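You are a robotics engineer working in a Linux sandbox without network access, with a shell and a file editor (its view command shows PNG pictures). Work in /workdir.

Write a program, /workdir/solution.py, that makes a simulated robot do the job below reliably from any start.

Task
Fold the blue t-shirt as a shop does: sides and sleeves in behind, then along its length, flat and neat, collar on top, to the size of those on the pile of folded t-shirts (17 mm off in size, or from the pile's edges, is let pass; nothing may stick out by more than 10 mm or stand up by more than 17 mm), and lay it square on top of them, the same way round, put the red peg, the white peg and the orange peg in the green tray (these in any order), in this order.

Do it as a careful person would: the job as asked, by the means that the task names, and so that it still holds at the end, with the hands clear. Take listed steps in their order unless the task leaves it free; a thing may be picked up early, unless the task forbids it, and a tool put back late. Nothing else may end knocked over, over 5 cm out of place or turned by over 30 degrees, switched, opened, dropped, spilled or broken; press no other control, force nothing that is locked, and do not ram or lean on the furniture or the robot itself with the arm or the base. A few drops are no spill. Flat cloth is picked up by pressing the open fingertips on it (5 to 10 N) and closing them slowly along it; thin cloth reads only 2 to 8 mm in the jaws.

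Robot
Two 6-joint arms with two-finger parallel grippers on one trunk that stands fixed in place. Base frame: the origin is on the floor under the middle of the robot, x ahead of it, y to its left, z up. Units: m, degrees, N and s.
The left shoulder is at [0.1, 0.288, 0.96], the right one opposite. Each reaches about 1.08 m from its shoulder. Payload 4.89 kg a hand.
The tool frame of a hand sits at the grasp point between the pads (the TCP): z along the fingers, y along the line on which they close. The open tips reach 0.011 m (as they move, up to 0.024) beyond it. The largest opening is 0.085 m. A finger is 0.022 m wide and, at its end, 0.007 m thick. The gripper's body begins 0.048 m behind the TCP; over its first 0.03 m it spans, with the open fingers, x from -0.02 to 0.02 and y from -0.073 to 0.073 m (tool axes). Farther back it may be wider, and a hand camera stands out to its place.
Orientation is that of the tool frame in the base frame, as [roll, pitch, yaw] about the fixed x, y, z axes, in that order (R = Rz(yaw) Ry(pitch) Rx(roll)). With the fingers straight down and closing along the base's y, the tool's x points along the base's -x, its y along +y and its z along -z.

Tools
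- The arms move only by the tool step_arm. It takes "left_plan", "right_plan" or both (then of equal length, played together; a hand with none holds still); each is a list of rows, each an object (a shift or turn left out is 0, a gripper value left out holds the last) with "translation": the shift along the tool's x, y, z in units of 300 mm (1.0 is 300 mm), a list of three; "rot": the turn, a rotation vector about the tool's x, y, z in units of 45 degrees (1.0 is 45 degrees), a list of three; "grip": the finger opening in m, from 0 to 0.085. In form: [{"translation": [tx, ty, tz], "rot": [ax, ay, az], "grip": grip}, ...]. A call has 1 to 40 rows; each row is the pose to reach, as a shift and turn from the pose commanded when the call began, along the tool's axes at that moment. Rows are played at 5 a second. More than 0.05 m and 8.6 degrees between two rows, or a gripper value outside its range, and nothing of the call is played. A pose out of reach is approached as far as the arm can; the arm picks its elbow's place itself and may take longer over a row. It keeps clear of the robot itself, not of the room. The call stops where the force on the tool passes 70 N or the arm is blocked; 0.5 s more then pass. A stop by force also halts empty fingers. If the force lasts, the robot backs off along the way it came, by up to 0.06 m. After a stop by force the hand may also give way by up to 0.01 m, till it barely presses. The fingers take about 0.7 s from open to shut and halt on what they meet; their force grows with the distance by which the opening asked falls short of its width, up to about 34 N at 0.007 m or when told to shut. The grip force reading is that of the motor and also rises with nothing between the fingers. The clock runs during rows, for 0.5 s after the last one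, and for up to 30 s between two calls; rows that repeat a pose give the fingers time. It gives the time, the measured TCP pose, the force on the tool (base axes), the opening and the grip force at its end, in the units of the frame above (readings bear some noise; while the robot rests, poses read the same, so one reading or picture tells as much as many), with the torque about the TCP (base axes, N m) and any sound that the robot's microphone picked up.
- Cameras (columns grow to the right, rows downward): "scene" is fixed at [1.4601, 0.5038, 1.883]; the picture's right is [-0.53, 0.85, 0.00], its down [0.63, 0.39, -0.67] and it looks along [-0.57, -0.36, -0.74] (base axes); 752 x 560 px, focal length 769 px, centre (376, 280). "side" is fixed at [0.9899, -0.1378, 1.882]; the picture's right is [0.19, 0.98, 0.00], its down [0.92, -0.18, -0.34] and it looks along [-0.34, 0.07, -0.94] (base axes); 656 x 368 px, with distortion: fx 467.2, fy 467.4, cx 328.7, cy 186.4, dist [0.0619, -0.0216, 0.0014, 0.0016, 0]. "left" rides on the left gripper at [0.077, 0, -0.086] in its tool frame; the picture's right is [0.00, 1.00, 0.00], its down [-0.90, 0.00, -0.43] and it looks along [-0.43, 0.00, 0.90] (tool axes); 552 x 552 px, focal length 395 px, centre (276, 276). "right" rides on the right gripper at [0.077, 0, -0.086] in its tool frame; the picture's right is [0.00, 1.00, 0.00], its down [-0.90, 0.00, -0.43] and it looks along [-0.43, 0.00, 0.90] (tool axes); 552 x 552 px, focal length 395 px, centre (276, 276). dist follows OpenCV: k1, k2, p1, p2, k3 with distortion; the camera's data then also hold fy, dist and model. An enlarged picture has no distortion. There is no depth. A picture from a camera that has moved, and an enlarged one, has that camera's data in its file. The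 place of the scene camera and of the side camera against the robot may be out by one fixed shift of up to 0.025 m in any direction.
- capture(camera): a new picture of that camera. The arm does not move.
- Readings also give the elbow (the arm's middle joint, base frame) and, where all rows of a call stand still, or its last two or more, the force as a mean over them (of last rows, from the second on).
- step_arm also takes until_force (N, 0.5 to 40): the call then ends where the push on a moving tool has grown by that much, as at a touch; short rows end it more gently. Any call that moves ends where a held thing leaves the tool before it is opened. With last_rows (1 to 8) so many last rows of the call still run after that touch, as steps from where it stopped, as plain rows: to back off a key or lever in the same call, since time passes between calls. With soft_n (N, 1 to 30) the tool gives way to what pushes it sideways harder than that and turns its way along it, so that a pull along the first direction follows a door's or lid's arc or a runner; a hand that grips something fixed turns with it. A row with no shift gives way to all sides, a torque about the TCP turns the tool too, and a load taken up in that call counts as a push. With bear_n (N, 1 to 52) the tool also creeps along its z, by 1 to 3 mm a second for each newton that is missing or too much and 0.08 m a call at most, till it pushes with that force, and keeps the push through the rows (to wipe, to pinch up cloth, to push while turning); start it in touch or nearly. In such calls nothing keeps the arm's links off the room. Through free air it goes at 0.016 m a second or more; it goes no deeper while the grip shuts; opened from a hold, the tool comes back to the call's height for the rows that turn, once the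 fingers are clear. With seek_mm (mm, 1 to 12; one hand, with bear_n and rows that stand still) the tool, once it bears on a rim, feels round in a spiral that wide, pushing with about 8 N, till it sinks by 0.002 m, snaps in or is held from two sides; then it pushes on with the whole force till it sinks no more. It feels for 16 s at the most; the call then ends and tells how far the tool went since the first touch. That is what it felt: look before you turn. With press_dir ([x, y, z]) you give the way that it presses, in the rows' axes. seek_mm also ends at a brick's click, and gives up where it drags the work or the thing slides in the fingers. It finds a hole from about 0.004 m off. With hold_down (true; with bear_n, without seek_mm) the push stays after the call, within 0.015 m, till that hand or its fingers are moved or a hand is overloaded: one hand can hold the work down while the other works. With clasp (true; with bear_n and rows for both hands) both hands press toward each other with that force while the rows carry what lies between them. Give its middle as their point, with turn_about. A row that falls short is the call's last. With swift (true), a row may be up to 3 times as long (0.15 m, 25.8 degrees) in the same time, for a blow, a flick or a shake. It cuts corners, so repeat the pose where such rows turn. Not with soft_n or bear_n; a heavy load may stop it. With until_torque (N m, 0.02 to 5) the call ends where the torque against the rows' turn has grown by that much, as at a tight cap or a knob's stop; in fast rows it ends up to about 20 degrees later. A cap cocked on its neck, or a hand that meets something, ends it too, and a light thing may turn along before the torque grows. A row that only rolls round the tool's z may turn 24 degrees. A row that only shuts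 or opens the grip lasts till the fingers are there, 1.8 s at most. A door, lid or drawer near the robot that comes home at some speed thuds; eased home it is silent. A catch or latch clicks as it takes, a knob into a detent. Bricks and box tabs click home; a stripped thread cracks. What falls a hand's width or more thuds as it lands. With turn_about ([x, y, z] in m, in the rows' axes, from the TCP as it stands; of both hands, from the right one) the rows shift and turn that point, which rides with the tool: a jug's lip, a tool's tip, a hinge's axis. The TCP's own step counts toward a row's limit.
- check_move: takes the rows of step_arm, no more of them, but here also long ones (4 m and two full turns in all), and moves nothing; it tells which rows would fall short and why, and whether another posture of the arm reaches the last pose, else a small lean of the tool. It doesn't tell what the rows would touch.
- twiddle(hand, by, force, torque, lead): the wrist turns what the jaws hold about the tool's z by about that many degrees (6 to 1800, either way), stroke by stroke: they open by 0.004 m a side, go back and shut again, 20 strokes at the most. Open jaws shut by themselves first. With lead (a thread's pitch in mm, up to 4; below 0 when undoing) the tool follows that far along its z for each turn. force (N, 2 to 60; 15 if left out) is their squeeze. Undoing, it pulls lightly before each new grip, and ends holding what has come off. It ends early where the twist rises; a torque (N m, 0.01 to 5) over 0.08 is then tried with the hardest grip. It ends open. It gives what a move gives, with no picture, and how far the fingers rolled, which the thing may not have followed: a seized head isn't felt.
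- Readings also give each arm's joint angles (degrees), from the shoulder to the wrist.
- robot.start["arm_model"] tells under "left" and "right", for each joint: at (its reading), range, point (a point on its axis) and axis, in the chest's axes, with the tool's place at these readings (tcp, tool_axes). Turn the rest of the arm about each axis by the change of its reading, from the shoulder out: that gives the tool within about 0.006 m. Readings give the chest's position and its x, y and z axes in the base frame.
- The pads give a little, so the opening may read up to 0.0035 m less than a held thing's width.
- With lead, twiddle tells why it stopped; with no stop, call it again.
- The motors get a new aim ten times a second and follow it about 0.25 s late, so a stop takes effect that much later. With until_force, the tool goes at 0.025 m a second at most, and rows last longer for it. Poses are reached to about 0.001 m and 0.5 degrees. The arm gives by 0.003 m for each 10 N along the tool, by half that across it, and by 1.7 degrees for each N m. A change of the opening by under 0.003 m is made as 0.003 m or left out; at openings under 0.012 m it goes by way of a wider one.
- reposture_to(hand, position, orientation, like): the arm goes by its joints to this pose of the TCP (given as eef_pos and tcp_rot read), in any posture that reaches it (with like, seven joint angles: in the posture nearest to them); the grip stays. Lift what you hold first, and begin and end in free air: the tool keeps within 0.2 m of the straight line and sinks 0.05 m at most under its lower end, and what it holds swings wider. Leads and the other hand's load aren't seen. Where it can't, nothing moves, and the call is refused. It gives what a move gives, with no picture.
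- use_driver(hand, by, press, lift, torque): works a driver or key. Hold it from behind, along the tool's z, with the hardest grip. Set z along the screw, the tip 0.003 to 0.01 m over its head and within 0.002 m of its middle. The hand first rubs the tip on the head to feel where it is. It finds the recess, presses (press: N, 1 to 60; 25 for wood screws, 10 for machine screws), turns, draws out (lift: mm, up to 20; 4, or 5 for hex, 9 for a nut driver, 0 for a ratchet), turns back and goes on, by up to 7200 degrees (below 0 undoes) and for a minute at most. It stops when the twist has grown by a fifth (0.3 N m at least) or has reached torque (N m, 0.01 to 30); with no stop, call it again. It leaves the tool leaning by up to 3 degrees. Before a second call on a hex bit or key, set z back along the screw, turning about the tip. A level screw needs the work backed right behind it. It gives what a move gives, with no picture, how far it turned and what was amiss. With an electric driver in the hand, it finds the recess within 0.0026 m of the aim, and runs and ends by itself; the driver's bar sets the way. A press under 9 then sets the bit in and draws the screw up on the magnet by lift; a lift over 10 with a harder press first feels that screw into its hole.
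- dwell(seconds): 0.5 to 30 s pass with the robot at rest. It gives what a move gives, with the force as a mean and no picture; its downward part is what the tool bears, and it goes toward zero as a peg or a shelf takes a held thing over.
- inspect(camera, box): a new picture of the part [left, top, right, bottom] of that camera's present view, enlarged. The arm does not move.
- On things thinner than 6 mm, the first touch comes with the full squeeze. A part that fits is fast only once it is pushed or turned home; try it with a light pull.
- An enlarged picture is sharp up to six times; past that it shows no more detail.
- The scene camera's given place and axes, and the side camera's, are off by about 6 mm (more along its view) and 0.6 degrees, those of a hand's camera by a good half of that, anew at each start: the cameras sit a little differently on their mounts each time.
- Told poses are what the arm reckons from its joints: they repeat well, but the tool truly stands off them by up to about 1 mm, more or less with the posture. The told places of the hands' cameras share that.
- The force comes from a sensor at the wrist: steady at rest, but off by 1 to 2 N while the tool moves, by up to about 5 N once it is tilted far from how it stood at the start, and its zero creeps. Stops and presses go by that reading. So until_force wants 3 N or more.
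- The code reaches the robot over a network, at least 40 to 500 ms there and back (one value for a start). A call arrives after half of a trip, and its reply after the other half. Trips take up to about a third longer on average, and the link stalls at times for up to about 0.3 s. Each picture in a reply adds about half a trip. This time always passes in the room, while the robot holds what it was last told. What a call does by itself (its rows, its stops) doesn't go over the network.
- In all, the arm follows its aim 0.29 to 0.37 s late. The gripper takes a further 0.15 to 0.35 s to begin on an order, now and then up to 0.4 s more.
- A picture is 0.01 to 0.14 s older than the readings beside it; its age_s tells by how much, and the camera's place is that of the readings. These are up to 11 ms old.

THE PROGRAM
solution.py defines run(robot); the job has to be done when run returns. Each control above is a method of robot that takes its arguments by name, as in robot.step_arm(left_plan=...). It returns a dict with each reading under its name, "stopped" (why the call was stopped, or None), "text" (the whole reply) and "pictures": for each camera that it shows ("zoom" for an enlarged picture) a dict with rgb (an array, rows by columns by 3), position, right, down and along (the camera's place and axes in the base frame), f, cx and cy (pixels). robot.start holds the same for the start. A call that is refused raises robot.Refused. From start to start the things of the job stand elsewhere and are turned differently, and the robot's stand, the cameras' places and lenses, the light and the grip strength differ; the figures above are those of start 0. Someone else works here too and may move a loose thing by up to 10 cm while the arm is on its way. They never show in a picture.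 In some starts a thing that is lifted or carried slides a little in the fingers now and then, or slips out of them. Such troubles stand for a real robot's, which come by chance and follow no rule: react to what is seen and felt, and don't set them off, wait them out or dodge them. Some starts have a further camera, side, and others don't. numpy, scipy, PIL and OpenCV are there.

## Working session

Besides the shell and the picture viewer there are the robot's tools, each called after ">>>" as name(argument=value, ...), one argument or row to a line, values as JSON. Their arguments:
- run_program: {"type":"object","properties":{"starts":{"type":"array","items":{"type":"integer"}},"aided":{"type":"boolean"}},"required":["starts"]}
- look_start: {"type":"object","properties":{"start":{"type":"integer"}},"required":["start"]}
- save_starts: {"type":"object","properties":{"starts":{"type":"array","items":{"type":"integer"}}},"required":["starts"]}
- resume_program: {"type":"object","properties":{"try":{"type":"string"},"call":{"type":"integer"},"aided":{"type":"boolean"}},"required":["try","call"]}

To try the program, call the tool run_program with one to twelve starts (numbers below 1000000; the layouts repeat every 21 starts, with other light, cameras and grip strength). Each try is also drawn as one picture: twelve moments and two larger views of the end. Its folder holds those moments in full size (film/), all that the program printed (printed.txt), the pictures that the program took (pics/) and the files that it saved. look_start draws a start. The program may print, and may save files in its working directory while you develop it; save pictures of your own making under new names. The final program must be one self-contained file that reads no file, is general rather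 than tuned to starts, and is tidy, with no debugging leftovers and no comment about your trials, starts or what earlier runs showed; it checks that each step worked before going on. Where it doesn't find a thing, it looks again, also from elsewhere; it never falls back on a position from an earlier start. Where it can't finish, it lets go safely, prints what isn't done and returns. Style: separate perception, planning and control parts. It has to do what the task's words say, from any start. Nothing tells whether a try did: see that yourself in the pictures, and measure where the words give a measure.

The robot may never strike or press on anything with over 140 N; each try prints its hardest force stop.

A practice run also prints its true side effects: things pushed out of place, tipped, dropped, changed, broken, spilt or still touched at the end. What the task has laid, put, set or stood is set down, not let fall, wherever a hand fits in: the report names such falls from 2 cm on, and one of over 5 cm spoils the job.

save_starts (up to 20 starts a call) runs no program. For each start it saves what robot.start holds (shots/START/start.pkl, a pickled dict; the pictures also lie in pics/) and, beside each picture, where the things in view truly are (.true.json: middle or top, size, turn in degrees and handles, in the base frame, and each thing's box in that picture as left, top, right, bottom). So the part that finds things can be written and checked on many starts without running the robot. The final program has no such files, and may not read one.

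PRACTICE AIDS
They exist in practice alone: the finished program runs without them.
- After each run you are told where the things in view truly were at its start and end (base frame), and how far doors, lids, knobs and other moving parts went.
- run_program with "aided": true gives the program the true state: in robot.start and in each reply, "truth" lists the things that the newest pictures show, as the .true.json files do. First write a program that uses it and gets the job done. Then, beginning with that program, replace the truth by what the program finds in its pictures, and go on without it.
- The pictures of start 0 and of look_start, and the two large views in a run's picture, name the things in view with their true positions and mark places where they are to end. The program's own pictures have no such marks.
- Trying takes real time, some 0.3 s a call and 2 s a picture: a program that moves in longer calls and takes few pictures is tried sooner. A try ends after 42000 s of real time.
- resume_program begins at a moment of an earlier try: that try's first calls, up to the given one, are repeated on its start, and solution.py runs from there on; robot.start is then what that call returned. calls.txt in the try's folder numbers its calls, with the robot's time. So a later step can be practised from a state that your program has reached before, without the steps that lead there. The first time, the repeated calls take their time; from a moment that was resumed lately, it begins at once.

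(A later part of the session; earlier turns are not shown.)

```bash
cd /workdir/dev; cat lib7.py e7.py; cat old/air.py
```

```text
TABLE=0.74
INWARD={'left':90,'right':-90}
def is_red(rgb):
    r,g,b=channels(rgb); return (r>1.7*g+5)&(r>1.5*b+5)&(g<1.5*b+10)
def pile_model():
    h=[Cut.NECK,Cut.COLLAR,np.array([0.0945,0.022]),np.array([0.0945,0.229]),np.array([0,0.229])]
    return np.vstack([outline(h),outline(h,-1)])
def pinch_pose(hand,xy,close,yaw_near,z=TABLE,opening=0.04):
    for off in sorted(range(-45,46,5),key=abs):
        yaw=yaw_near+wrap(close+off-90-yaw_near,180)
        sign=np.sign(unit(yaw)@unit(outward(hand,xy)))
        for tilt in range(0,(26 if sign>0 else 36)+1,2):
            q=tips_at(xy,z,yaw,sign*tilt*unit(yaw),opening)
            if reachable(hand,q,0.006) and reachable(hand,shifted(q,z=0.04),0.002):
                if off: log('  pinch off',hand,off)
                return q
    raise Trouble(f'out of reach {hand} {xy}')
def pinch(a,qs,press=0.001,opening=0.04):
    a.move({h:[np.r_[q[:2],max(q[2]+0.1,(q[2]+a.q[h][2])/2),q[3:]],shifted(q,z=0.035)] for h,q in qs.items()},grip={h:opening for h in qs})
    a.play({h:[shifted(q,z=z) for z in (0.012,0.004,-press)] for h,q in qs.items()})
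    a.grip({h:0 for h in qs})
def rest_pose(h,yc): return pose([0.5,yc+SIDE[h]*0.36],1.02,INWARD[h]*0.5)
def farthest_y(h,x,reach=1.0): return SHOULDER[h][1]-SIDE[h]*np.sqrt(reach**2-(x-0.06)**2)
def lay_line(a,h,L,start,end,via=()):
    start,end=np.array(start),np.array(end); d=(end-start)/norm(end-start); yaw=outward(h,(start+end)/2); D=norm(end-start)
    a.move({h:list(via)+[pose(start,TABLE+L+0.05,yaw)]},gentle=True,rest=2)
    lean=15*unit(yaw)
    a.move({h:[pose(start,TABLE+L,yaw),pose(start+0.18*d,TABLE+L-0.17,yaw,lean),pose(end-0.05*d,TABLE+0.07,yaw,lean),pose(end,TABLE+0.045,yaw,lean)]},gentle=True)
    let_go(a,[h])
def pair(x,yc,z,half,lean=(0,0),skew=0.0):
    return {h:pose([x+SIDE[h]*skew,yc+SIDE[h]*half],z,INWARD[h],lean) for h in HANDS}
def through(*ps): return {h:[p[h] for p in ps] for h in HANDS}
def span(a): return norm(a.q['left'][:3]-a.q['right'][:3])
def stretch(a,most):
    a.move({h:shifted(a.q[h],[0,SIDE[h]*most/2]) for h in HANDS},(0.005,2),until_force=3); log('span',span(a)); return span(a)
def far_x(yc,half,reach=1.04): return min(0.06+np.sqrt(reach**2-(yc+SIDE[h]*half-SHOULDER[h][1])**2) for h in HANDS)
def max_x(h,y,reach=1.04): return 0.06+np.sqrt(reach**2-(y-SHOULDER[h][1])**2)
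def line(x,yc,z,half,lean):
    xs={h:min(x,max_x(h,yc+SIDE[h]*half)) for h in HANDS}; dy=np.sqrt(half**2-((xs['left']-xs['right'])/2)**2)
    return {h:pose([xs[h],yc+SIDE[h]*dy],z,INWARD[h],lean) for h in HANDS}
def lay_near(a,yc,half,drop,end):
    a.move(through(line(end+drop+0.01,yc,TABLE+drop+0.04,half,(30,0))),gentle=True,rest=2)
    a.move(through(*[line(end+z,yc,TABLE+z,half,(30,0)) for z in np.linspace(drop+0.01,0.06,6)],line(end,yc,TABLE+0.035,half,(35,0))),(0.06,15),gentle=True)
def let_go(a,hands=HANDS,back=0.03):
    a.grip({h:0.025 for h in hands})
    a.move({h:shifted(a.q[h],-back*axes(a.q[h])[:2,2]/0.6,back) for h in hands},STEADY)
def survey(a,xy,yc,tag,z=TABLE+0.005):
    h='left' if xy[1]>0 else 'right'; g=OTHER[h]
    a.move({h:[shifted(a.q[h],z=0.15),look_pose(h,[xy[0],xy[1]+SIDE[h]*0.04,TABLE],0.52,INWARD[h])],g:[shifted(a.q[g],z=0.15),rest_pose(g,yc)]},grip={h:OPEN,g:OPEN})
    a.robot.tag=tag; plan=Plan(a.look(h),xy,z); return plan,shirt_mask(plan)
def ends(points):
    return dict(zip(HANDS,sorted(points,key=lambda p:-p[1])))
def fold_points(plan,mask,fr,u):
    top=np.interp(abs(u),[Cut.COLLAR[0],Cut.SHOULDER[0]],[0,Cut.SHOULDER[1]])
    return ends([fr.place([u,top+0.018]),fr.place([u,Cut.HEM[1]-0.016])])
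def side_lay(a,edge,ty,qs):
    pinch(a,qs); yc=ty+0.425
    a.move({h:[shifted(a.q[h],[0,-SIDE[h]*0.01],0.15),pair(edge+0.2,yc,1.2,0.165,(30,0))[h]] for h in HANDS},gentle=True)
    W=stretch(a,0.1); snap(a,'sidehang')
    lay_near(a,yc,W/2-0.002,0.39,edge+0.03); let_go(a)
def flatten(a,edge,ty):
    c=np.array(a.robot.truth['blue t-shirt']['centre']); yc=ty+0.40; x=edge+0.13
    h='left'; head=outward(h,c)
    a.move({h:pose(c[:2]-0.03*unit(head),0.9,head,22*unit(head)),'right':rest_pose('right',yc-0.1)},grip={h:0.04})
    a.move({h:pose(c[:2]-0.01*unit(head),0.815,head,22*unit(head))},STEADY); a.grip({h:0})
    lay_line(a,h,0.40,[x,max(ty+0.22,farthest_y(h,x,1.02))],[x,ty+0.6],[pose(c[:2]-0.04*unit(head),1.1,head,30*unit(head)),pose(c[:2]-[0.1,0.05],1.25,head)])
    plan,mask=survey(a,[x,yc],yc,'line1'); tip,inward=far_tip(plan,mask,np.array([0,-1])); log('tip',tip,inward)
    h='left' if yc>0 else 'right'; s=SIDE[h]
    pinch(a,{h:pinch_pose(h,tip+0.016*unit(inward),inward+90,INWARD[h])})
    lay_line(a,h,0.50,[x,yc+s*0.21],[x,yc-s*0.23],[shifted(a.q[h],[0,0.1],0.25)])
    plan,mask=survey(a,[x,yc],yc,'line2'); qs={}
    for h in HANDS:
        tip,inward=far_tip(plan,mask,np.array([0,SIDE[h]])); log('tip',tip,inward)
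        qs[h]=pinch_pose(h,tip+0.016*unit(inward),inward+90,INWARD[h])
    pinch(a,qs)
    a.move({h:[shifted(a.q[h],[0,-SIDE[h]*0.02],0.15),pair(edge+0.2,yc,1.14,0.2,(30,0))[h]] for h in HANDS},gentle=True)
    W=stretch(a,0.16); snap(a,'d2hang')
    lay_near(a,yc,W/2-0.003,0.31,edge+0.06); let_go(a)
    plan,mask=survey(a,[edge+0.18,yc],yc,'d2')
    fr,score=fit_outline(plan,mask,diagonal_model()); log('d2 fit',fr.origin,fr.angle,fr.side,score)
    if score<0.75: raise Trouble('no d2')
    hem,inward=far_tip(plan,mask,np.array([0,np.sign(fr.down[1])]))
    sh=fr.place(Cut.SHOULDER+[-0.004,0.014]); hem=hem+0.014*unit(inward)
    hs='left' if sh[1]>hem[1] else 'right'; hh=OTHER[hs]
    side_lay(a,edge,ty,{hs:pinch_pose(hs,sh,fr.angle+90,INWARD[hs]),hh:pinch_pose(hh,hem,inward+90,INWARD[hh])})
def face_up(plan,mask):
    return (ndimage.binary_opening(ndimage.binary_erosion(mask,iterations=5)&~is_blue(plan.rgb)&(plan.rgb.max(-1)>np.median(plan.rgb.max(-1)[mask])*0.7))).sum()*plan.step**2
def far_fold(a,edge,ty):
    yc=ty+0.425
    for k in range(2):
        plan,mask=survey(a,[edge+0.2,yc],yc,'side')
        fr,score=fit_outline(plan,mask,open_model()); area=face_up(plan,mask); log('open fit',fr.origin,fr.angle,fr.side,score,'print',area)
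        if score<0.5: raise Trouble('not open')
        if area>0.0005 or k: break
        s=np.sign(fr.across[0]); pts=ends([fr.place((Cut.SHOULDER+[-0.004,0.014])*[s,1]),fr.place((Cut.HEM-[0.018,0.014])*[s,1])])
        side_lay(a,edge,ty,{h:pinch_pose(h,pts[h],fr.angle+90,INWARD[h]) for h in HANDS})
    u=0.0945*np.sign(fr.across[0]); pts=fold_points(plan,mask,fr,u); half=norm(pts['left']-pts['right'])/2
    pinch(a,{h:pinch_pose(h,pts[h],fr.angle+90,INWARD[h]) for h in HANDS})
    a.move({h:[shifted(a.q[h],[-0.12,0],0.2),pair(edge+0.0,yc,TABLE+0.41,half-0.005)[h]] for h in HANDS},gentle=True)
    W=stretch(a,0.05); half=W/2-0.002; snap(a,'farhang')
    end=edge+0.31
    a.move(through(pair(edge-0.04,yc,TABLE+0.35,half),pair(end-0.08,yc,TABLE+0.08,half),pair(end-0.02,yc,TABLE+0.038,half),pair(end,yc,TABLE+0.034,half)),(0.06,15),gentle=True)
    a.grip({h:0.03 for h in HANDS})
    a.move({h:[shifted(a.q[h],[0.03,0],0.002),shifted(a.q[h],[0.04,0],0.04)] for h in HANDS},SLOW)
def near_fold(a,edge,ty):
    yc=ty+0.425
    plan,mask=survey(a,[edge+0.15,yc],yc,'far')
    model=np.vstack([outline(Cut.HALF),outline(Cut.HALF[:2]+[np.array([0.09,0.02])],-1),outline([np.array([0.09,Cut.HEM[1]]),Cut.HEM_MIDDLE],-1)])
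    fr,score=fit_outline(plan,mask,model); log('far fit',fr.origin,fr.angle,fr.side,score)
    L=fr.local(plan.xy[mask]); us=[-np.percentile(L[abs(L[:,1]-v)<0.02,0],0.5) for v in (0.06,0.2,0.38)]; log('far fold at',us)
    if score<0.5: raise Trouble('not open')
    pts=fold_points(plan,mask,fr,0.0945); inw=-fr.across
    pinch(a,{h:pinch_pose(h,pts[h],fr.angle+90,INWARD[h]) for h in HANDS})
    def at(d,z,lean): return {h:pose(pts[h]+d*inw,TABLE+z,a.q[h][3],lean*inw) for h in HANDS}
    a.move(through(at(0.02,0.05,0),at(0.165,0.165,10),at(0.175,0.185,10)),STEADY,gentle=True,rest=2); snap(a,'nearhang')
    a.move(through(at(0.15,0.16,15),at(0.03,0.05,35),at(0.0,0.028,40),at(-0.005,0.026,40)),STEADY,gentle=True)
    let_go(a)
def find_pile(a,edge,ty):
    c=np.array([edge+0.35,ty+0.11])
    a.move({'right':[shifted(a.q['right'],z=0.1),look_pose('right',[*c,0.782],0.36,0)]},grip={'right':OPEN})
    a.robot.tag='pile'; plan=Plan(a.look('right'),c,0.782,0.22)
    fr,score=fit_outline(plan,ndimage.binary_fill_holes(largest(is_red(plan.rgb))),pile_model(),(1,),range(140,221,3))
    log('pile',fr.place([0,0.1145]),fr.angle,score,[v for k,v in a.robot.truth.items() if 'folded' in k]); return fr
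def transfer(a,edge,ty,pile):
    yc=ty+0.425; h='right'
    plan,mask=survey(a,[edge+0.2,yc],yc,'strip',TABLE+0.012)
    hh=[Cut.NECK,Cut.COLLAR,np.array([0.0945,0.022]),np.array([0.0945,Cut.HEM[1]]),Cut.HEM_MIDDLE]
    fr,score=fit_outline(plan,mask,np.vstack([outline(hh),outline(hh,-1)]),(1,)); log('strip fit',fr.origin,fr.angle,score)
    p=fr.place([0,0.229]); turn=wrap(pile.angle-fr.angle)
    yaw_end=wrap(pile.angle-180)+(-90 if turn<0 else 90); yaw=yaw_end-turn
    a.move({'left':rest_pose('left',yc+0.1)})
    q=pinch_pose(h,p,fr.angle,yaw); pinch(a,{h:q}); yaw_end=q[3]+turn
    out=-pile.down; top=0.782
    a.move({h:pose(p,TABLE+0.31,q[3])},STEADY,gentle=True); snap(a,'packhang')
    def at(v,z,lean): return pose(pile.place([0,v]),top+z,yaw_end,lean*out)
    a.move({h:[at(0.15,0.27,30),at(0.0,0.26,60)]},gentle=True,rest=3); snap(a,'packhang2')
    a.move({h:[at(0.0,0.225,60),at(0.19,0.05,40),at(0.222,0.024,40)]},STEADY,gentle=True)
    let_go(a,[h]); find_pile(a,edge,ty)

TABLE=0.74
INWARD={'left':90,'right':-90}
def is_red(rgb):
    r,g,b=channels(rgb); return (r>1.7*g+5)&(r>1.5*b+5)&(g<1.5*b+10)
def pile_model():
    h=[Cut.NECK,Cut.COLLAR,np.array([0.0945,0.022]),np.array([0.0945,0.229]),np.array([0,0.229])]
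    return np.vstack([outline(h),outline(h,-1)])
def pinch_pose(hand,xy,close,yaw_near,z=TABLE,opening=0.04):
    for off in sorted(range(-45,46,5),key=abs):
        yaw=yaw_near+wrap(close+off-90-yaw_near,180)
        sign=np.sign(unit(yaw)@unit(outward(hand,xy)))
        for tilt in range(0,(26 if sign>0 else 36)+1,2):
            q=tips_at(xy,z,yaw,sign*tilt*unit(yaw),opening)
            if reachable(hand,q,0.006) and reachable(hand,shifted(q,z=0.04),0.002):
                if off: log('  pinch off',hand,off)
                return q
    raise Trouble(f'out of reach {hand} {xy}')
def pinch(a,qs,press=0.001,opening=0.04):
    a.move({h:[np.r_[q[:2],max(q[2]+0.1,(q[2]+a.q[h][2])/2),q[3:]],shifted(q,z=0.035)] for h,q in qs.items()},grip={h:opening for h in qs})
    a.play({h:[shifted(q,z=z) for z in (0.012,0.004,-press)] for h,q in qs.items()})
    a.grip({h:0 for h in qs})
def rest_pose(h,yc): return pose([0.5,yc+SIDE[h]*0.36],1.02,INWARD[h]*0.5)
def farthest_y(h,x,reach=1.0): return SHOULDER[h][1]-SIDE[h]*np.sqrt(reach**2-(x-0.06)**2)
def lay_line(a,h,L,start,end,via=()):
    start,end=np.array(start),np.array(end); d=(end-start)/norm(end-start); yaw=outward(h,(start+end)/2); D=norm(end-start)
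    a.move({h:list(via)+[pose(start,TABLE+L+0.05,yaw)]},gentle=True,rest=2)
    lean=15*unit(yaw)
    a.move({h:[pose(start,TABLE+L,yaw),pose(start+0.18*d,TABLE+L-0.17,yaw,lean),pose(end-0.05*d,TABLE+0.07,yaw,lean),pose(end,TABLE+0.045,yaw,lean)]},gentle=True)
    let_go(a,[h])
def pair(x,yc,z,half,lean=(0,0),skew=0.0):
    return {h:pose([x+SIDE[h]*skew,yc+SIDE[h]*half],z,INWARD[h],lean) for h in HANDS}
def through(*ps): return {h:[p[h] for p in ps] for h in HANDS}
def span(a): return norm(a.q['left'][:3]-a.q['right'][:3])
def stretch(a,most):
    a.move({h:shifted(a.q[h],[0,SIDE[h]*most/2]) for h in HANDS},(0.005,2),until_force=3); log('span',span(a)); return span(a)
def far_x(yc,half,reach=1.04): return min(0.06+np.sqrt(reach**2-(yc+SIDE[h]*half-SHOULDER[h][1])**2) for h in HANDS)
def max_x(h,y,reach=1.04): return 0.06+np.sqrt(reach**2-(y-SHOULDER[h][1])**2)
def line(x,yc,z,half,lean):
    xs={h:min(x,max_x(h,yc+SIDE[h]*half)) for h in HANDS}; dy=np.sqrt(half**2-((xs['left']-xs['right'])/2)**2)
    return {h:pose([xs[h],yc+SIDE[h]*dy],z,INWARD[h],lean) for h in HANDS}
def lay_near(a,yc,half,drop,end):
    a.move(through(line(end+drop+0.01,yc,TABLE+drop+0.04,half,(30,0))),gentle=True,rest=2)
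    a.move(through(*[line(end+z,yc,TABLE+z,half,(30,0)) for z in np.linspace(drop+0.01,0.06,6)],line(end,yc,TABLE+0.035,half,(35,0))),(0.06,15),gentle=True)
def let_go(a,hands=HANDS,back=0.03):
    a.grip({h:0.025 for h in hands})
    a.move({h:shifted(a.q[h],-back*axes(a.q[h])[:2,2]/0.6,back) for h in hands},STEADY)
def survey(a,xy,yc,tag,z=TABLE+0.005):
    h='left' if xy[1]>0 else 'right'; g=OTHER[h]
    a.move({h:[shifted(a.q[h],z=0.15),look_pose(h,[xy[0],xy[1]+SIDE[h]*0.04,TABLE],0.52,INWARD[h])],g:[shifted(a.q[g],z=0.15),rest_pose(g,yc)]},grip={h:OPEN,g:OPEN})
    a.robot.tag=tag; plan=Plan(a.look(h),xy,z); return plan,shirt_mask(plan)
def ends(points):
    return dict(zip(HANDS,sorted(points,key=lambda p:-p[1])))
def fold_points(plan,mask,fr,u):
    top=np.interp(abs(u),[Cut.COLLAR[0],Cut.SHOULDER[0]],[0,Cut.SHOULDER[1]])
    return ends([fr.place([u,top+0.018]),fr.place([u,Cut.HEM[1]-0.016])])
def side_lay(a,edge,ty,qs):
    pinch(a,qs); yc=ty+0.425
    a.move({h:[shifted(a.q[h],[0,-SIDE[h]*0.01],0.15),pair(edge+0.2,yc,1.2,0.165,(30,0))[h]] for h in HANDS},gentle=True)
    W=stretch(a,0.1); snap(a,'sidehang')
    lay_near(a,yc,W/2-0.002,0.39,edge+0.03); let_go(a)
def flatten(a,edge,ty):
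    c=np.array(a.robot.truth['blue t-shirt']['centre']); yc=ty+0.40; x=edge+0.13
    h='left'; head=outward(h,c)
    a.move({h:pose(c[:2]-0.03*unit(head),0.9,head,22*unit(head)),'right':rest_pose('right',yc-0.1)},grip={h:0.04})
    a.move({h:pose(c[:2]-0.01*unit(head),0.815,head,22*unit(head))},STEADY); a.grip({h:0})
    lay_line(a,h,0.40,[x,max(ty+0.22,farthest_y(h,x,1.02))],[x,ty+0.6],[pose(c[:2]-0.04*unit(head),1.1,head,30*unit(head)),pose(c[:2]-[0.1,0.05],1.25,head)])
    plan,mask=survey(a,[x,yc],yc,'line1'); tip,inward=far_tip(plan,mask,np.array([0,-1])); log('tip',tip,inward)
    h='left' if yc>0 else 'right'; s=SIDE[h]
    pinch(a,{h:pinch_pose(h,tip+0.016*unit(inward),inward+90,INWARD[h])})
    lay_line(a,h,0.50,[x,yc+s*0.21],[x,yc-s*0.23],[shifted(a.q[h],[0,0.1],0.25)])
    plan,mask=survey(a,[x,yc],yc,'line2'); qs={}
    for h in HANDS:
        tip,inward=far_tip(plan,mask,np.array([0,SIDE[h]])); log('tip',tip,inward)
        qs[h]=pinch_pose(h,tip+0.016*unit(inward),inward+90,INWARD[h])
    pinch(a,qs)
    a.move({h:[shifted(a.q[h],[0,-SIDE[h]*0.02],0.15),pair(edge+0.2,yc,1.14,0.2,(30,0))[h]] for h in HANDS},gentle=True)
    W=stretch(a,0.16); snap(a,'d2hang')
    lay_near(a,yc,W/2-0.003,0.31,edge+0.06); let_go(a)
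    plan,mask=survey(a,[edge+0.18,yc],yc,'d2')
    fr,score=fit_outline(plan,mask,diagonal_model()); log('d2 fit',fr.origin,fr.angle,fr.side,score)
    if score<0.75: raise Trouble('no d2')
    hem,inward=far_tip(plan,mask,np.array([0,np.sign(fr.down[1])]))
    sh=fr.place(Cut.SHOULDER+[-0.004,0.014]); hem=hem+0.014*unit(inward)
    hs='left' if sh[1]>hem[1] else 'right'; hh=OTHER[hs]
    side_lay(a,edge,ty,{hs:pinch_pose(hs,sh,fr.angle+90,INWARD[hs]),hh:pinch_pose(hh,hem,inward+90,INWARD[hh])})
def face_up(plan,mask):
    return (ndimage.binary_opening(ndimage.binary_erosion(mask,iterations=5)&~is_blue(plan.rgb)&(plan.rgb.max(-1)>np.median(plan.rgb.max(-1)[mask])*0.7))).sum()*plan.step**2
def far_fold(a,edge,ty):
    yc=ty+0.425
    for k in range(2):
        plan,mask=survey(a,[edge+0.2,yc],yc,'side')
        fr,score=fit_outline(plan,mask,open_model()); area=face_up(plan,mask); log('open fit',fr.origin,fr.angle,fr.side,score,'print',area)
        if score<0.5: raise Trouble('not open')
        if area>0.0005 or k: break
        s=np.sign(fr.across[0]); pts=ends([fr.place((Cut.SHOULDER+[-0.004,0.014])*[s,1]),fr.place((Cut.HEM-[0.018,0.014])*[s,1])])
        side_lay(a,edge,ty,{h:pinch_pose(h,pts[h],fr.angle+90,INWARD[h]) for h in HANDS})
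    u=0.0945*np.sign(fr.across[0]); pts=fold_points(plan,mask,fr,u); half=norm(pts['left']-pts['right'])/2
    pinch(a,{h:pinch_pose(h,pts[h],fr.angle+90,INWARD[h]) for h in HANDS})
    a.move({h:[shifted(a.q[h],[-0.12,0],0.2),pair(edge+0.0,yc,TABLE+0.41,half-0.005)[h]] for h in HANDS},gentle=True)
    W=stretch(a,0.05); half=W/2-0.002; snap(a,'farhang')
    end=edge+0.31
    a.move(through(pair(edge-0.04,yc,TABLE+0.35,half),pair(end-0.08,yc,TABLE+0.08,half),pair(end-0.02,yc,TABLE+0.038,half),pair(end,yc,TABLE+0.034,half)),(0.06,15),gentle=True)
    a.grip({h:0.03 for h in HANDS})
    a.move({h:[shifted(a.q[h],[0.03,0],0.002),shifted(a.q[h],[0.04,0],0.04)] for h in HANDS},SLOW)
def near_fold(a,edge,ty):
    yc=ty+0.425
    plan,mask=survey(a,[edge+0.15,yc],yc,'far')
    model=np.vstack([outline(Cut.HALF),outline(Cut.HALF[:2]+[np.array([0.09,0.02])],-1),outline([np.array([0.09,Cut.HEM[1]]),Cut.HEM_MIDDLE],-1)])
    fr,score=fit_outline(plan,mask,model); log('far fit',fr.origin,fr.angle,fr.side,score)
    L=fr.local(plan.xy[mask]); us=[-np.percentile(L[abs(L[:,1]-v)<0.02,0],0.5) for v in (0.06,0.2,0.38)]; log('far fold at',us)
    if score<0.5: raise Trouble('not open')
    pts=fold_points(plan,mask,fr,0.0945); inw=-fr.across
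    pinch(a,{h:pinch_pose(h,pts[h],fr.angle+90,INWARD[h]) for h in HANDS})
    def at(d,z,lean): return {h:pose(pts[h]+d*inw,TABLE+z,a.q[h][3],lean*inw) for h in HANDS}
    a.move(through(at(0.02,0.05,0),at(0.165,0.165,10),at(0.175,0.185,10)),STEADY,gentle=True,rest=2); snap(a,'nearhang')
    a.move(through(at(0.15,0.16,15),at(0.03,0.05,35),at(0.0,0.028,40),at(-0.005,0.026,40)),STEADY,gentle=True)
    let_go(a)
def find_pile(a,edge,ty):
    c=np.array([edge+0.35,ty+0.11])
    a.move({'right':[shifted(a.q['right'],z=0.1),look_pose('right',[*c,0.782],0.36,0)]},grip={'right':OPEN})
    a.robot.tag='pile'; plan=Plan(a.look('right'),c,0.782,0.22)
    fr,score=fit_outline(plan,ndimage.binary_fill_holes(largest(is_red(plan.rgb))),pile_model(),(1,),range(140,221,3))
    log('pile',fr.place([0,0.1145]),fr.angle,score,[v for k,v in a.robot.truth.items() if 'folded' in k]); return fr
def transfer(a,edge,ty,pile):
    yc=ty+0.425; h='right'
    plan,mask=survey(a,[edge+0.2,yc],yc,'strip',TABLE+0.012)
    hh=[Cut.NECK,Cut.COLLAR,np.array([0.0945,0.022]),np.array([0.0945,Cut.HEM[1]]),Cut.HEM_MIDDLE]
    fr,score=fit_outline(plan,mask,np.vstack([outline(hh),outline(hh,-1)]),(1,)); log('strip fit',fr.origin,fr.angle,score)
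    p=fr.place([0,0.229]); turn=wrap(pile.angle-fr.angle)
    yaw_end=wrap(pile.angle-180)+(-90 if turn<0 else 90); yaw=yaw_end-turn
    a.move({'left':rest_pose('left',yc+0.1)})
    q=pinch_pose(h,p,fr.angle,yaw); pinch(a,{h:q}); yaw_end=q[3]+turn
    out=-pile.down; top=0.782
    a.move({h:pose(p,TABLE+0.31,q[3])},STEADY,gentle=True); snap(a,'packhang')
    def at(v,z,lean): return pose(pile.place([0,v]),top+z,yaw_end,lean*out)
    a.move({h:[at(0.15,0.27,30),at(0.0,0.26,60)]},gentle=True,rest=3); snap(a,'packhang2')
    a.move({h:[at(0.0,0.225,60),at(0.19,0.05,40),at(0.222,0.024,40)]},STEADY,gentle=True)
    let_go(a,[h]); find_pile(a,edge,ty)
def run(robot):
    a=Arms(Spy(robot)); tx,ty=a.robot.truth['peg dish']['top'][:2]; edge=tx-0.1
    try:
        pile=find_pile(a,edge,ty)
        flatten(a,edge,ty); far_fold(a,edge,ty); near_fold(a,edge,ty); transfer(a,edge,ty,pile)
    except Trouble as e: print('trouble',e)
SIGN={'left':1,'right':-1}
def lowest_ray(cam,axis_xy,top):
    m=blue(cam.rgb); m=cv2.morphologyEx(m.astype(np.uint8),cv2.MORPH_OPEN,np.ones((3,3)))>0
    v,u=np.mgrid[:m.shape[0],:m.shape[1]]
    d=cam.ray(np.stack([u,v],-1)); n=np.r_[axis_xy-cam.pos[:2],0]; dist=np.linalg.norm(n); n/=dist
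    X=cam.pos+d*(dist/np.maximum(d@n,1e-3))[...,None]
    m&=(np.linalg.norm(X[...,:2]-axis_xy,axis=-1)<0.2)&(X[...,2]<top+0.05)
    m=largest(m)
    if m.sum()<200: return None
    z=np.where(m,X[...,2],9); sel=z<z.min()+0.004
    k=np.argmin(z); sel&=np.linalg.norm(X-X.reshape(-1,3)[k],axis=-1)<0.03
    return d[sel].mean(0),X[sel].mean(0)
def side_view(h,xy,z,turn,back=0.16):
    head=outward(h,xy)-SIGN[h]*turn
    return P(xy-back*unit(head),z,head,62)
def hold_pose(h,xy,z):
    return P(xy,z,outward(h,xy),np.interp(z,[0.9,1.35],[30,75]))
def regrasp_lowest(b,hold,xy,tag):
    g=OTHER[hold]; zl=0.87
    for it in range(3):
        cam=b.cap(g,f'{tag}a'); r=lowest_ray(cam,xy,b.q[hold][2])
        log('lowest',r and r[1])
        dz=-0.15 if r is None else zl-r[1][2]
        if abs(dz)<0.04: break
        b.move(**{hold:hold_pose(hold,xy,min(1.5,b.q[hold][2]+dz))},smooth=True,fast=True)
    rays=[(cam.pos,r[0])]
    b.move(**{g:side_view(g,xy,r[1][2]+0.02,0)},fast=True)
    cam=b.cap(g,f'{tag}b'); r=lowest_ray(cam,xy,b.q[hold][2]); rays.append((cam.pos,r[0]))
    X=triangulate(rays); L=b.q[hold][2]-X[2]
    log('lowest 3d',X,'length',L,r[1])
    head=b.q[g][3]; q=P(X,X[2]+0.022,head,62); z=rot(q)[:,2]
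    q[:3]-=z*0.004
    pre=q.copy(); pre[:2]-=0.07*unit(head)
    b.move(**{g:[pre,q]},grip={g:0.085})
    b.cap(g,f'{tag}c')
    b.grip(**{g:0})
    b.cap('scene',f'{tag}s')
    return L
def swing_round(b,hold,xy,L,upto):
    """turn the line between the hands: `hold` starts on top"""
    g=OTHER[hold]; ways={hold:[],g:[]}
    for a in np.linspace(0,upto,5)[1:]:
        r=0.42*L; zc=np.interp(a,[0,90,180],[b.q[hold][2]-L/2,1.22,1.2])
        d=np.array([0,SIGN[hold]*np.sin(np.radians(a)),np.cos(np.radians(a))])*r
        c=np.r_[xy,zc]
        ways[hold].append(hold_pose(hold,(c+d)[:2],(c+d)[2])); ways[g].append(hold_pose(g,(c-d)[:2],(c-d)[2]))
    b.move(**ways,smooth=True,fast=True,step=0.08)
def from_basket(b,c,xy):
    h='left'; head=outward(h,c)
    b.move(left=P(c[:2]-0.03*unit(head),0.9,head,22),right=side_view('right',xy,0.92,40),grip={h:0.04},fast=True)
    b.move(left=P(c[:2]-0.01*unit(head),0.815,head,22))
    b.grip(left=0)
    b.move(left=[P(c[:2]-0.05*unit(head),1.1,head,45),hold_pose(h,(c[:2]+xy)/2,1.28),hold_pose(h,xy,1.3)],smooth=True,fast=True)
```

```bash
cd /workdir/dev; cat old/e5.py old/tab.py lay.py; cat t_scene.py t_basket.py fake8.py fake.py pl.py mont.py; ls ../runs; ls ../runs/008_start10
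```

```text
def run(robot):
    b=Bot(robot)
    c=np.array(b.truth['blue t-shirt']['centre']); tx,ty=b.truth['peg dish']['top'][:2]
    V={10:3,18:1,17:2,9:3,2:1,3:2,0:3,11:1}[layout(b)]; log('variant',V)
    edge=tx-0.1; yc=ty+0.35
    xy=np.array([edge+0.17,yc])
    def centre(): return np.array(b.truth['blue t-shirt']['centre'])
    def pinch_true(h,X):
        d=centre()[:2]-X[:2]; d/=np.linalg.norm(d)
        pinch(b,**{h:table_pose(h,X[:2]+0.018*d,heading(d)+90)})
    def diag(hold,name):
        g=OTHER[hold]
        b.move(**{g:side_view(g,xy,0.93,0)},fast=True,hold=3)
        b.cap(g); o=own(b); i=int(np.argmin(o[:2,2])); X=o[i]; L=np.linalg.norm(b.pos(hold)-X)-0.02
        air_true(b,g,X)
        e=both(0.86,yc,1.15,50,L/2); s=SIGN[hold]
        b.move(**{hold:[hold_pose(hold,xy+[0.03,s*0.13],b.q[hold][2]-0.04),e[hold]],g:[hold_pose(g,xy+[0.03,-s*0.13],1.0),e[g]]},smooth=True,fast=True,step=0.08)
        b.cap('scene',name+'_str')
        lay(b,yc,L,0.27,edge)
    def spread(name,W0,drop):
        b.move(**{h:[up(b.q[h],0.12)+[0.05,0,0,0,0,0],both(0.82,yc,1.22,55,W0/2)[h]] for h in HANDS},smooth=True,fast=True,step=0.08)
        W=stretch(b); b.cap('scene',name+'_hang')
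        shake(b); b.cap('scene',name+'_shaken')
        lay(b,yc,W-0.005,drop,edge)
        release_look(b,'left',yc,name+'_flat',True)
    from_basket(b,c,xy)
    diag('left','d1')
    if V==1:
        release_look(b,'left',yc,'d1'); o=own(b); pinch_true('left',o[2+np.argmax(o[2:,0])])
        spread('side',0.26,0.40)
    if V==2:
        release_look(b,'right',yc,'d1'); o=own(b); pinch_true('right',o[2+np.argmax(o[2:,0])])
        spread('top',0.2,0.40)
    if V==3:
        release_look(b,'left',yc,'d1',True); o=own(b); j=2+np.argmax(o[2:,0]); pinch_true('left',o[j])
        b.move(left=[up(b.q['left'],0.2),hold_pose('left',xy,1.36)],right=[b.q['right'],side_view('right',xy,0.93,20)],smooth=True,fast=True,grip={'right':0.085})
        diag('left','d2')
        release_look(b,'right',yc,'d2'); o=own(b); pinch_true('right',o[5-j])
        spread('sleeves',0.34,0.40)
def table_pose(h,xy,close,z=0.0,w=0.04,tilt=None,D=0.80,prefer=None):
    """fingertips level at xy, z above the table, closing along the heading `close`"""
    out=outward(h,xy); best=None
    for head in (out+wrap(close-90-out,180),):
        for t in ([tilt] if tilt is not None else range(0,31,3)):
            q=tip_pose(xy,z,head,t,w)
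            if ok(h,q,D) and ok(h,q+[0,0,0.05,0,0,0],D+0.008): return q
    if tilt is not None: return q
    d=wrap(close-90-out,180)
    if abs(d)<6: log('!! no table pose',h,xy); return q
    return table_pose(h,xy,close-np.sign(d)*5,z,w,None,D)
def tip_pose(xy,z,head,t,w=0.0,roll=0):
    e=tipext(w); a=np.radians(t)
    return P(np.array(xy[:2])-e*np.sin(a)*unit(head),TABLE+z+e*np.cos(a)+0.011*abs(np.sin(a)),head,t,roll)
def up(q,dz): return q+np.array([0,0,dz,0,0,0])
def pinch(b,w=0.04,press=0.001,mode=0,**qs):
    b.move(**{h:[np.r_[(b.q[h][:3]+up(q,0.05)[:3])/2,q[3:5]*[0.5,1]+b.q[h][3:5]*[0.5,0],(q[5]+b.q[h][5])/2],up(q,0.05)] for h,q in qs.items()},grip={h:w for h in qs},fast=True)
    b.move(**{h:[up(q,0.012),up(q,0.004),up(q,-press)] for h,q in qs.items()})
    if mode==0: b.grip(**{h:0 for h in qs})
    else: b.play({h:[up(q,-press+0.0004*i) for i in range(1,6)] for h,q in qs.items()},{h:[w*0.75,w*0.5,w*0.25,0,0] for h in qs})
def look_pose(h,xy,dist=0.56):
    head=outward(h,xy)
    for t in range(-8,50,3):
        a=np.radians(t+25.5-7); c=np.r_[np.array(xy)-dist*np.sin(a)*unit(head),TABLE+dist*np.cos(a)]
        q=P(c,c[2],head,t); q[:3]-=rot(q)@[0.077,0,-0.086]
        if ok(h,q,0.79): return q
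    return q
def own(b): return np.array(b.truth['blue t-shirt']['own_corners'])
def both(x,yc,z,tilt,half): return {h:P([x,yc+SIGN[h]*half],z,outward(h,[x,yc+SIGN[h]*half]),tilt) for h in HANDS}
def seq(*ps): return {h:[p[h] for p in ps] for h in HANDS}
def span(b): return np.linalg.norm(b.q['left'][:3]-b.q['right'][:3])
def stretch(b,most=0.25):
    b.move(**{h:b.q[h]+[0,SIGN[h]*most/2,0,0,0,0] for h in HANDS},step=0.005,until_force=3)
    log('stretched to',span(b))
    return span(b)
def shake(b,n=2,ax=0.05,az=0.04):
    b.play({h:[b.q[h]+np.array([ax*np.sin(k*np.pi/2),0,az*(-1)**k*(k%2==1),0,0,0]) for k in range(1,4*n+1)] for h in HANDS},swift=True)
def lay(b,yc,W,drop,edge,far=0.9):
    zt=TABLE+drop
    b.move(**seq(both(far,yc,zt+0.03,50,W/2),both(far-0.01,yc,zt-0.04,45,W/2),both(0.6*far+0.4*edge,yc,TABLE+0.45*drop,32,W/2),both(edge+0.08,yc,0.795,20,W/2),both(edge+0.03,yc,0.772,15,W/2)),smooth=True,fast=True,step=0.08)
def park(h,yc): return P([0.52,yc+SIGN[h]*0.36],1.0,outward(h,[0.52,yc+SIGN[h]*0.36]))
def air_true(b,g,X):
    head=b.q[g][3]; q=P(X,X[2]+0.018,head,62); pre=q.copy(); pre[:2]-=0.07*unit(head)
    b.move(**{g:[pre,q]},grip={g:0.085}); b.grip(**{g:0})
def release_look(b,h,yc,name,also=False):
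    o=OTHER[h]
    b.grip(**({h:0.04,o:0.04} if also else {h:0.04}))
    ways={h:[up(b.q[h],0.08),look_pose(h,[0.8,yc])]}
    if also: ways[o]=[up(b.q[o],0.08),park(o,yc)]
    b.move(**ways,grip={h:0.085},fast=True)
    return b.cap(h,name)
PEGS={0: [0.733, 0.391], 1: [0.669, 0.201], 2: [0.734, 0.434], 3: [0.719, 0.449], 4: [0.693, 0.719], 5: [0.692, 0.247], 6: [0.654, 0.245], 7: [0.707, 0.324], 8: [0.651, 0.222], 9: [0.675, 0.413], 10: [0.681, 0.488], 11: [0.715, 0.6], 12: [0.742, 0.236], 13: [0.694, 0.081], 14: [0.676, 0.232], 15: [0.697, 0.258], 16: [0.667, 0.075], 17: [0.654, 0.402], 18: [0.645, 0.436], 19: [0.671, 0.146]}
def layout(b):
    c=np.array(b.truth['red peg']['centre'][:2]); k=min(PEGS,key=lambda i:np.linalg.norm(c-PEGS[i]))
    return k if np.linalg.norm(c-PEGS[k])<0.004 else 20
import sys,glob; sys.path.insert(0,'/workdir/dev')
from t_fit import *
np.set_printoptions(precision=3,suppress=True,linewidth=200)
ims=[]
for s in range(20):
    d=glob.glob(f'/workdir/runs/01[45]_start{s}')[0]; T=json.load(open(d+'/all.json')); tx,ty=T['peg dish']['top'][:2]
    t0=time.time(); plan=Plan([View(load(f)) for f in sorted(glob.glob(d+'/v*scan*.png'))],(0.93,0),0.745,np.array([0.5,1.25]),0.003)
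    tb=find_table(plan); on=tb.gap(plan.xy)<0
    tray=find_tray(plan); pile=find_box(plan,colour_mask(plan,'red')&on,PILE_SIZE,0.08)
    pegs={c:find_peg(plan,c,on&(pile.gap(plan.xy)>0.04) if pile else on) for c in ('red','white','orange')}
    e=lambda b,n: None if b is None else int(1000*norm(b.origin-T[n]['centre'][:2]))
    print(s,tb.low()-[tx,ty],tb.high()-[tx,ty],e(tray,'green tray'),e(pile,'folded red t-shirt'),[e(b,c+' peg') for c,b in pegs.items()],round(time.time()-t0,1))
    if s in eval(sys.argv[1]): ims.append(show(plan,pts=np.vstack([b.corners() for b in [tb,tray,pile,*pegs.values()] if b]),label=str(s)))
tile('/workdir/tmp/a.png',ims,2)
import sys,glob; sys.path.insert(0,'/workdir/dev')
from t_fit import *
ims=[]
for s in (0,1,5,9,13,16,2,7,11,18):
    d=glob.glob(f'/workdir/runs/01[45]_start{s}')[0]; T=json.load(open(d+'/all.json'))
    v=View(load(glob.glob(d+'/v*basket.png')[0])); plan=Plan([v],T['wicker basket']['centre'],0.81,0.24,0.002)
    t=find_basket(plan,None); ims.append(show(plan,label=str(s)))
    r,b,l=wood_tints(plan)
    ims.append(np.clip(np.dstack([t*2000,t*2000,t*2000]),0,255).astype('u1')[::-1,::-1])
    ims.append(np.clip(128+np.dstack([r-b]*3)*300,0,255).astype('u1')[::-1,::-1])
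tile('/workdir/tmp/a.png',ims,6)
exec(open('/workdir/dev/fake.py').read())
f=Fake(13)
frames=iter([(Frame([0.738,-0.614],92,-1),'o'),(Frame([0.715,-0.59],90,-1),'1'),(Frame([0.715,-0.59],90,1),0.42),(Frame([0.715,-0.42],90,1),0.229),(Frame([0.715,-0.24],270,1),0.229),(Frame([0.98,-0.5],187,1),0.229),(Frame([1.0,-0.75],187,1),0.229)])
cur=[None]
def sm(plan):
    fr,k=next(frames); cur[0]=fr; L=fr.local(plan.xy); u,v=L[...,0],L[...,1]
    if k in('o','1'):
        P=np.array(Cut.HALF+[p*[-1,1] for p in Cut.HALF[::-1]]); m=np.zeros(u.shape,'u1'); cv2.fillPoly(m,[np.round((fr.place(P)-plan.corner)/plan.step)[:,::-1].astype('i4')],1)
        return (m>0)&(u>-0.095)
    return (abs(u)<0.095)&(v>0)&(v<k)
G['fit_outline']=lambda *a:(cur[0],1)
G['shirt_mask']=sm
run(f); print(f.n,f.state['clock']); G['_log'].flush()
"""dry run: checks row limits and reach without the simulator"""
import sys,pickle,os,json
os.chdir('/workdir/tmp')
src=open('/workdir/solution.py').read(); G={}; exec(src,G); globals().update({k:v for k,v in G.items() if not k.startswith('__')})
class Fake:
    class Refused(Exception): pass
    def __init__(s,n):
        s.start=pickle.load(open(f'/workdir/shots/{n}/start.pkl','rb')); s.state=dict(s.start); s.n=0
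        T=[]
        for c in ('scene','left','right'):
            d=json.load(open(f'/workdir/shots/{n}/pics/000_{c}.true.json')); T+=d if isinstance(d,list) else d.get('things',d)
        s.start['truth']=T
    def step_arm(s,**kw):
        s.n+=1; k=3 if kw.get('swift') else 1; st=s.state=dict(s.state); st['stopped']=None
        for h in HANDS:
            if h+'_plan' not in kw: continue
            p0=np.array(st[h+'_eef_pos']); R0=Rotation.from_euler('xyz',st[h+'_tcp_rot'],degrees=True).as_matrix(); p,R=p0,R0
            rows=kw[h+'_plan']
            if 'until_force' in kw: rows=rows[:max(1,len(rows)//2)]; st['stopped']='force'
            for i,r in enumerate(rows):
                p1=p0+R0@np.array(r['translation'])*0.3; R1=R0@turned(np.array(r['rot'])*45)
                if norm(p1-p)>0.05*k or angle_between(R,R1)>8.6*k: print('  LIMIT',s.n,h,i,norm(p1-p),angle_between(R,R1))
                if not reachable(h,pose_from_axes(p1+PAD_END*R1[:,2],R1,0),-0.004): print('  REACH',s.n,h,i,pose_from_axes(p1+PAD_END*R1[:,2],R1,0))
                p,R=p1,R1
                if 'grip' in r: st[h+'_gripper_width']=max(r['grip'],0.003)
            st[h+'_eef_pos']=p.tolist(); st[h+'_tcp_rot']=Rotation.from_matrix(R).as_euler('xyz',degrees=True).tolist()
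        st['clock']+=0.2*len(rows)+0.9
        return st
    def capture(s,camera): return {'pictures':s.start['pictures']}
"""pl.py cols step half files...: top-down views"""
import sys; sys.path.insert(0,'/workdir/dev')
from t_fit import *
import os
cols,step,half=int(sys.argv[1]),float(sys.argv[2])/1000,float(sys.argv[3]); ims=[]
for f in sys.argv[4:]:
    if not os.path.exists(f): continue
    p=load(f); v=View(p); t=p.get('truth'); c=v.on_plane(v.centre,0.745)
    if t and norm(np.array(t['centre'][:2])-c)<0.2: c=t['centre']
    z=0.79 if 'pile' in f else 0.745
    plan=Plan([v],c,z,half,step); im=show(plan,label=f.split('/')[-2].replace('start','')+' '+f.split('/')[-1][:-4])
    if t:
        for k,q in enumerate(t['own_corners']+[t['neck']]):
            r,cc=im.shape[0]-(np.array(q[:2])-plan.corner)/step; cv2.putText(im,'0123n'[k],(int(cc)-4,int(r)+4),0,0.4,(0,255,255),1)
    ims.append(im)
tile('/workdir/tmp/a.png',ims,cols)
#!/usr/bin/env python3
"""mont.py out cols size files..."""
import sys,cv2,numpy as np,os
out,cols,size=sys.argv[1],int(sys.argv[2]),int(sys.argv[3]); ims=[]
for f in sys.argv[4:]:
    im=cv2.imread(f)
    if im is None: continue
    s=size/max(im.shape[:2]); im=cv2.resize(im,None,fx=s,fy=s,interpolation=cv2.INTER_AREA if s<1 else cv2.INTER_CUBIC)
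    p=f.split('/'); lab=(p[-3][-10:]+' ' if len(p)>2 and p[-2] in('pics','film') else p[-2][-10:]+' ' if len(p)>1 else '')+p[-1][:-4]
    cv2.putText(im,lab,(3,14),0,0.45,(0,0,0),3);cv2.putText(im,lab,(3,14),0,0.45,(0,255,255),1)
    ims.append(im)
H=max(i.shape[0] for i in ims);W=max(i.shape[1] for i in ims)
ims=[cv2.copyMakeBorder(i,0,H-i.shape[0],0,W-i.shape[1],0) for i in ims]
while len(ims)%cols: ims.append(np.zeros_like(ims[0]))
cv2.imwrite(out,np.vstack([np.hstack(ims[r:r+cols]) for r in range(0,len(ims),cols)]))
002_start1
003_start10
004_start1
004_start10
004_start11
004_start4
005_start1
006_start10
006_start14
006_start15
006_start17
006_start2
006_start8
007_start10
007_start17
007_start18
007_start9
008_start0
008_start10
008_start17
008_start18
008_start2
008_start3
008_start9
009_start9
010_start1
010_start10
010_start11
010_start13
010_start4
010_start5
010_start6
010_start7
011_start13
012_start13
013_start13
014_start0
014_start1
014_start2
014_start3
014_start4
014_start5
014_start6
014_start7
014_start8
014_start9
015_start10
015_start11
015_start12
015_start13
015_start14
015_start15
015_start16
015_start17
015_start18
015_start19
calls.txt
film
film.png
log.txt
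pics
printed.txt
solution.py
v010_d1_str.json
v010_d1_str.png
v014_d1.json
v014_d1.png
v024_d2_str.json
v024_d2_str.png
v028_d2.json
v028_d2.png
v034_sleeves_hang.json
v034_sleeves_hang.png
v036_sleeves_shaken.json
v036_sleeves_shaken.png
v040_sleeves_flat.json
v040_sleeves_flat.png
```

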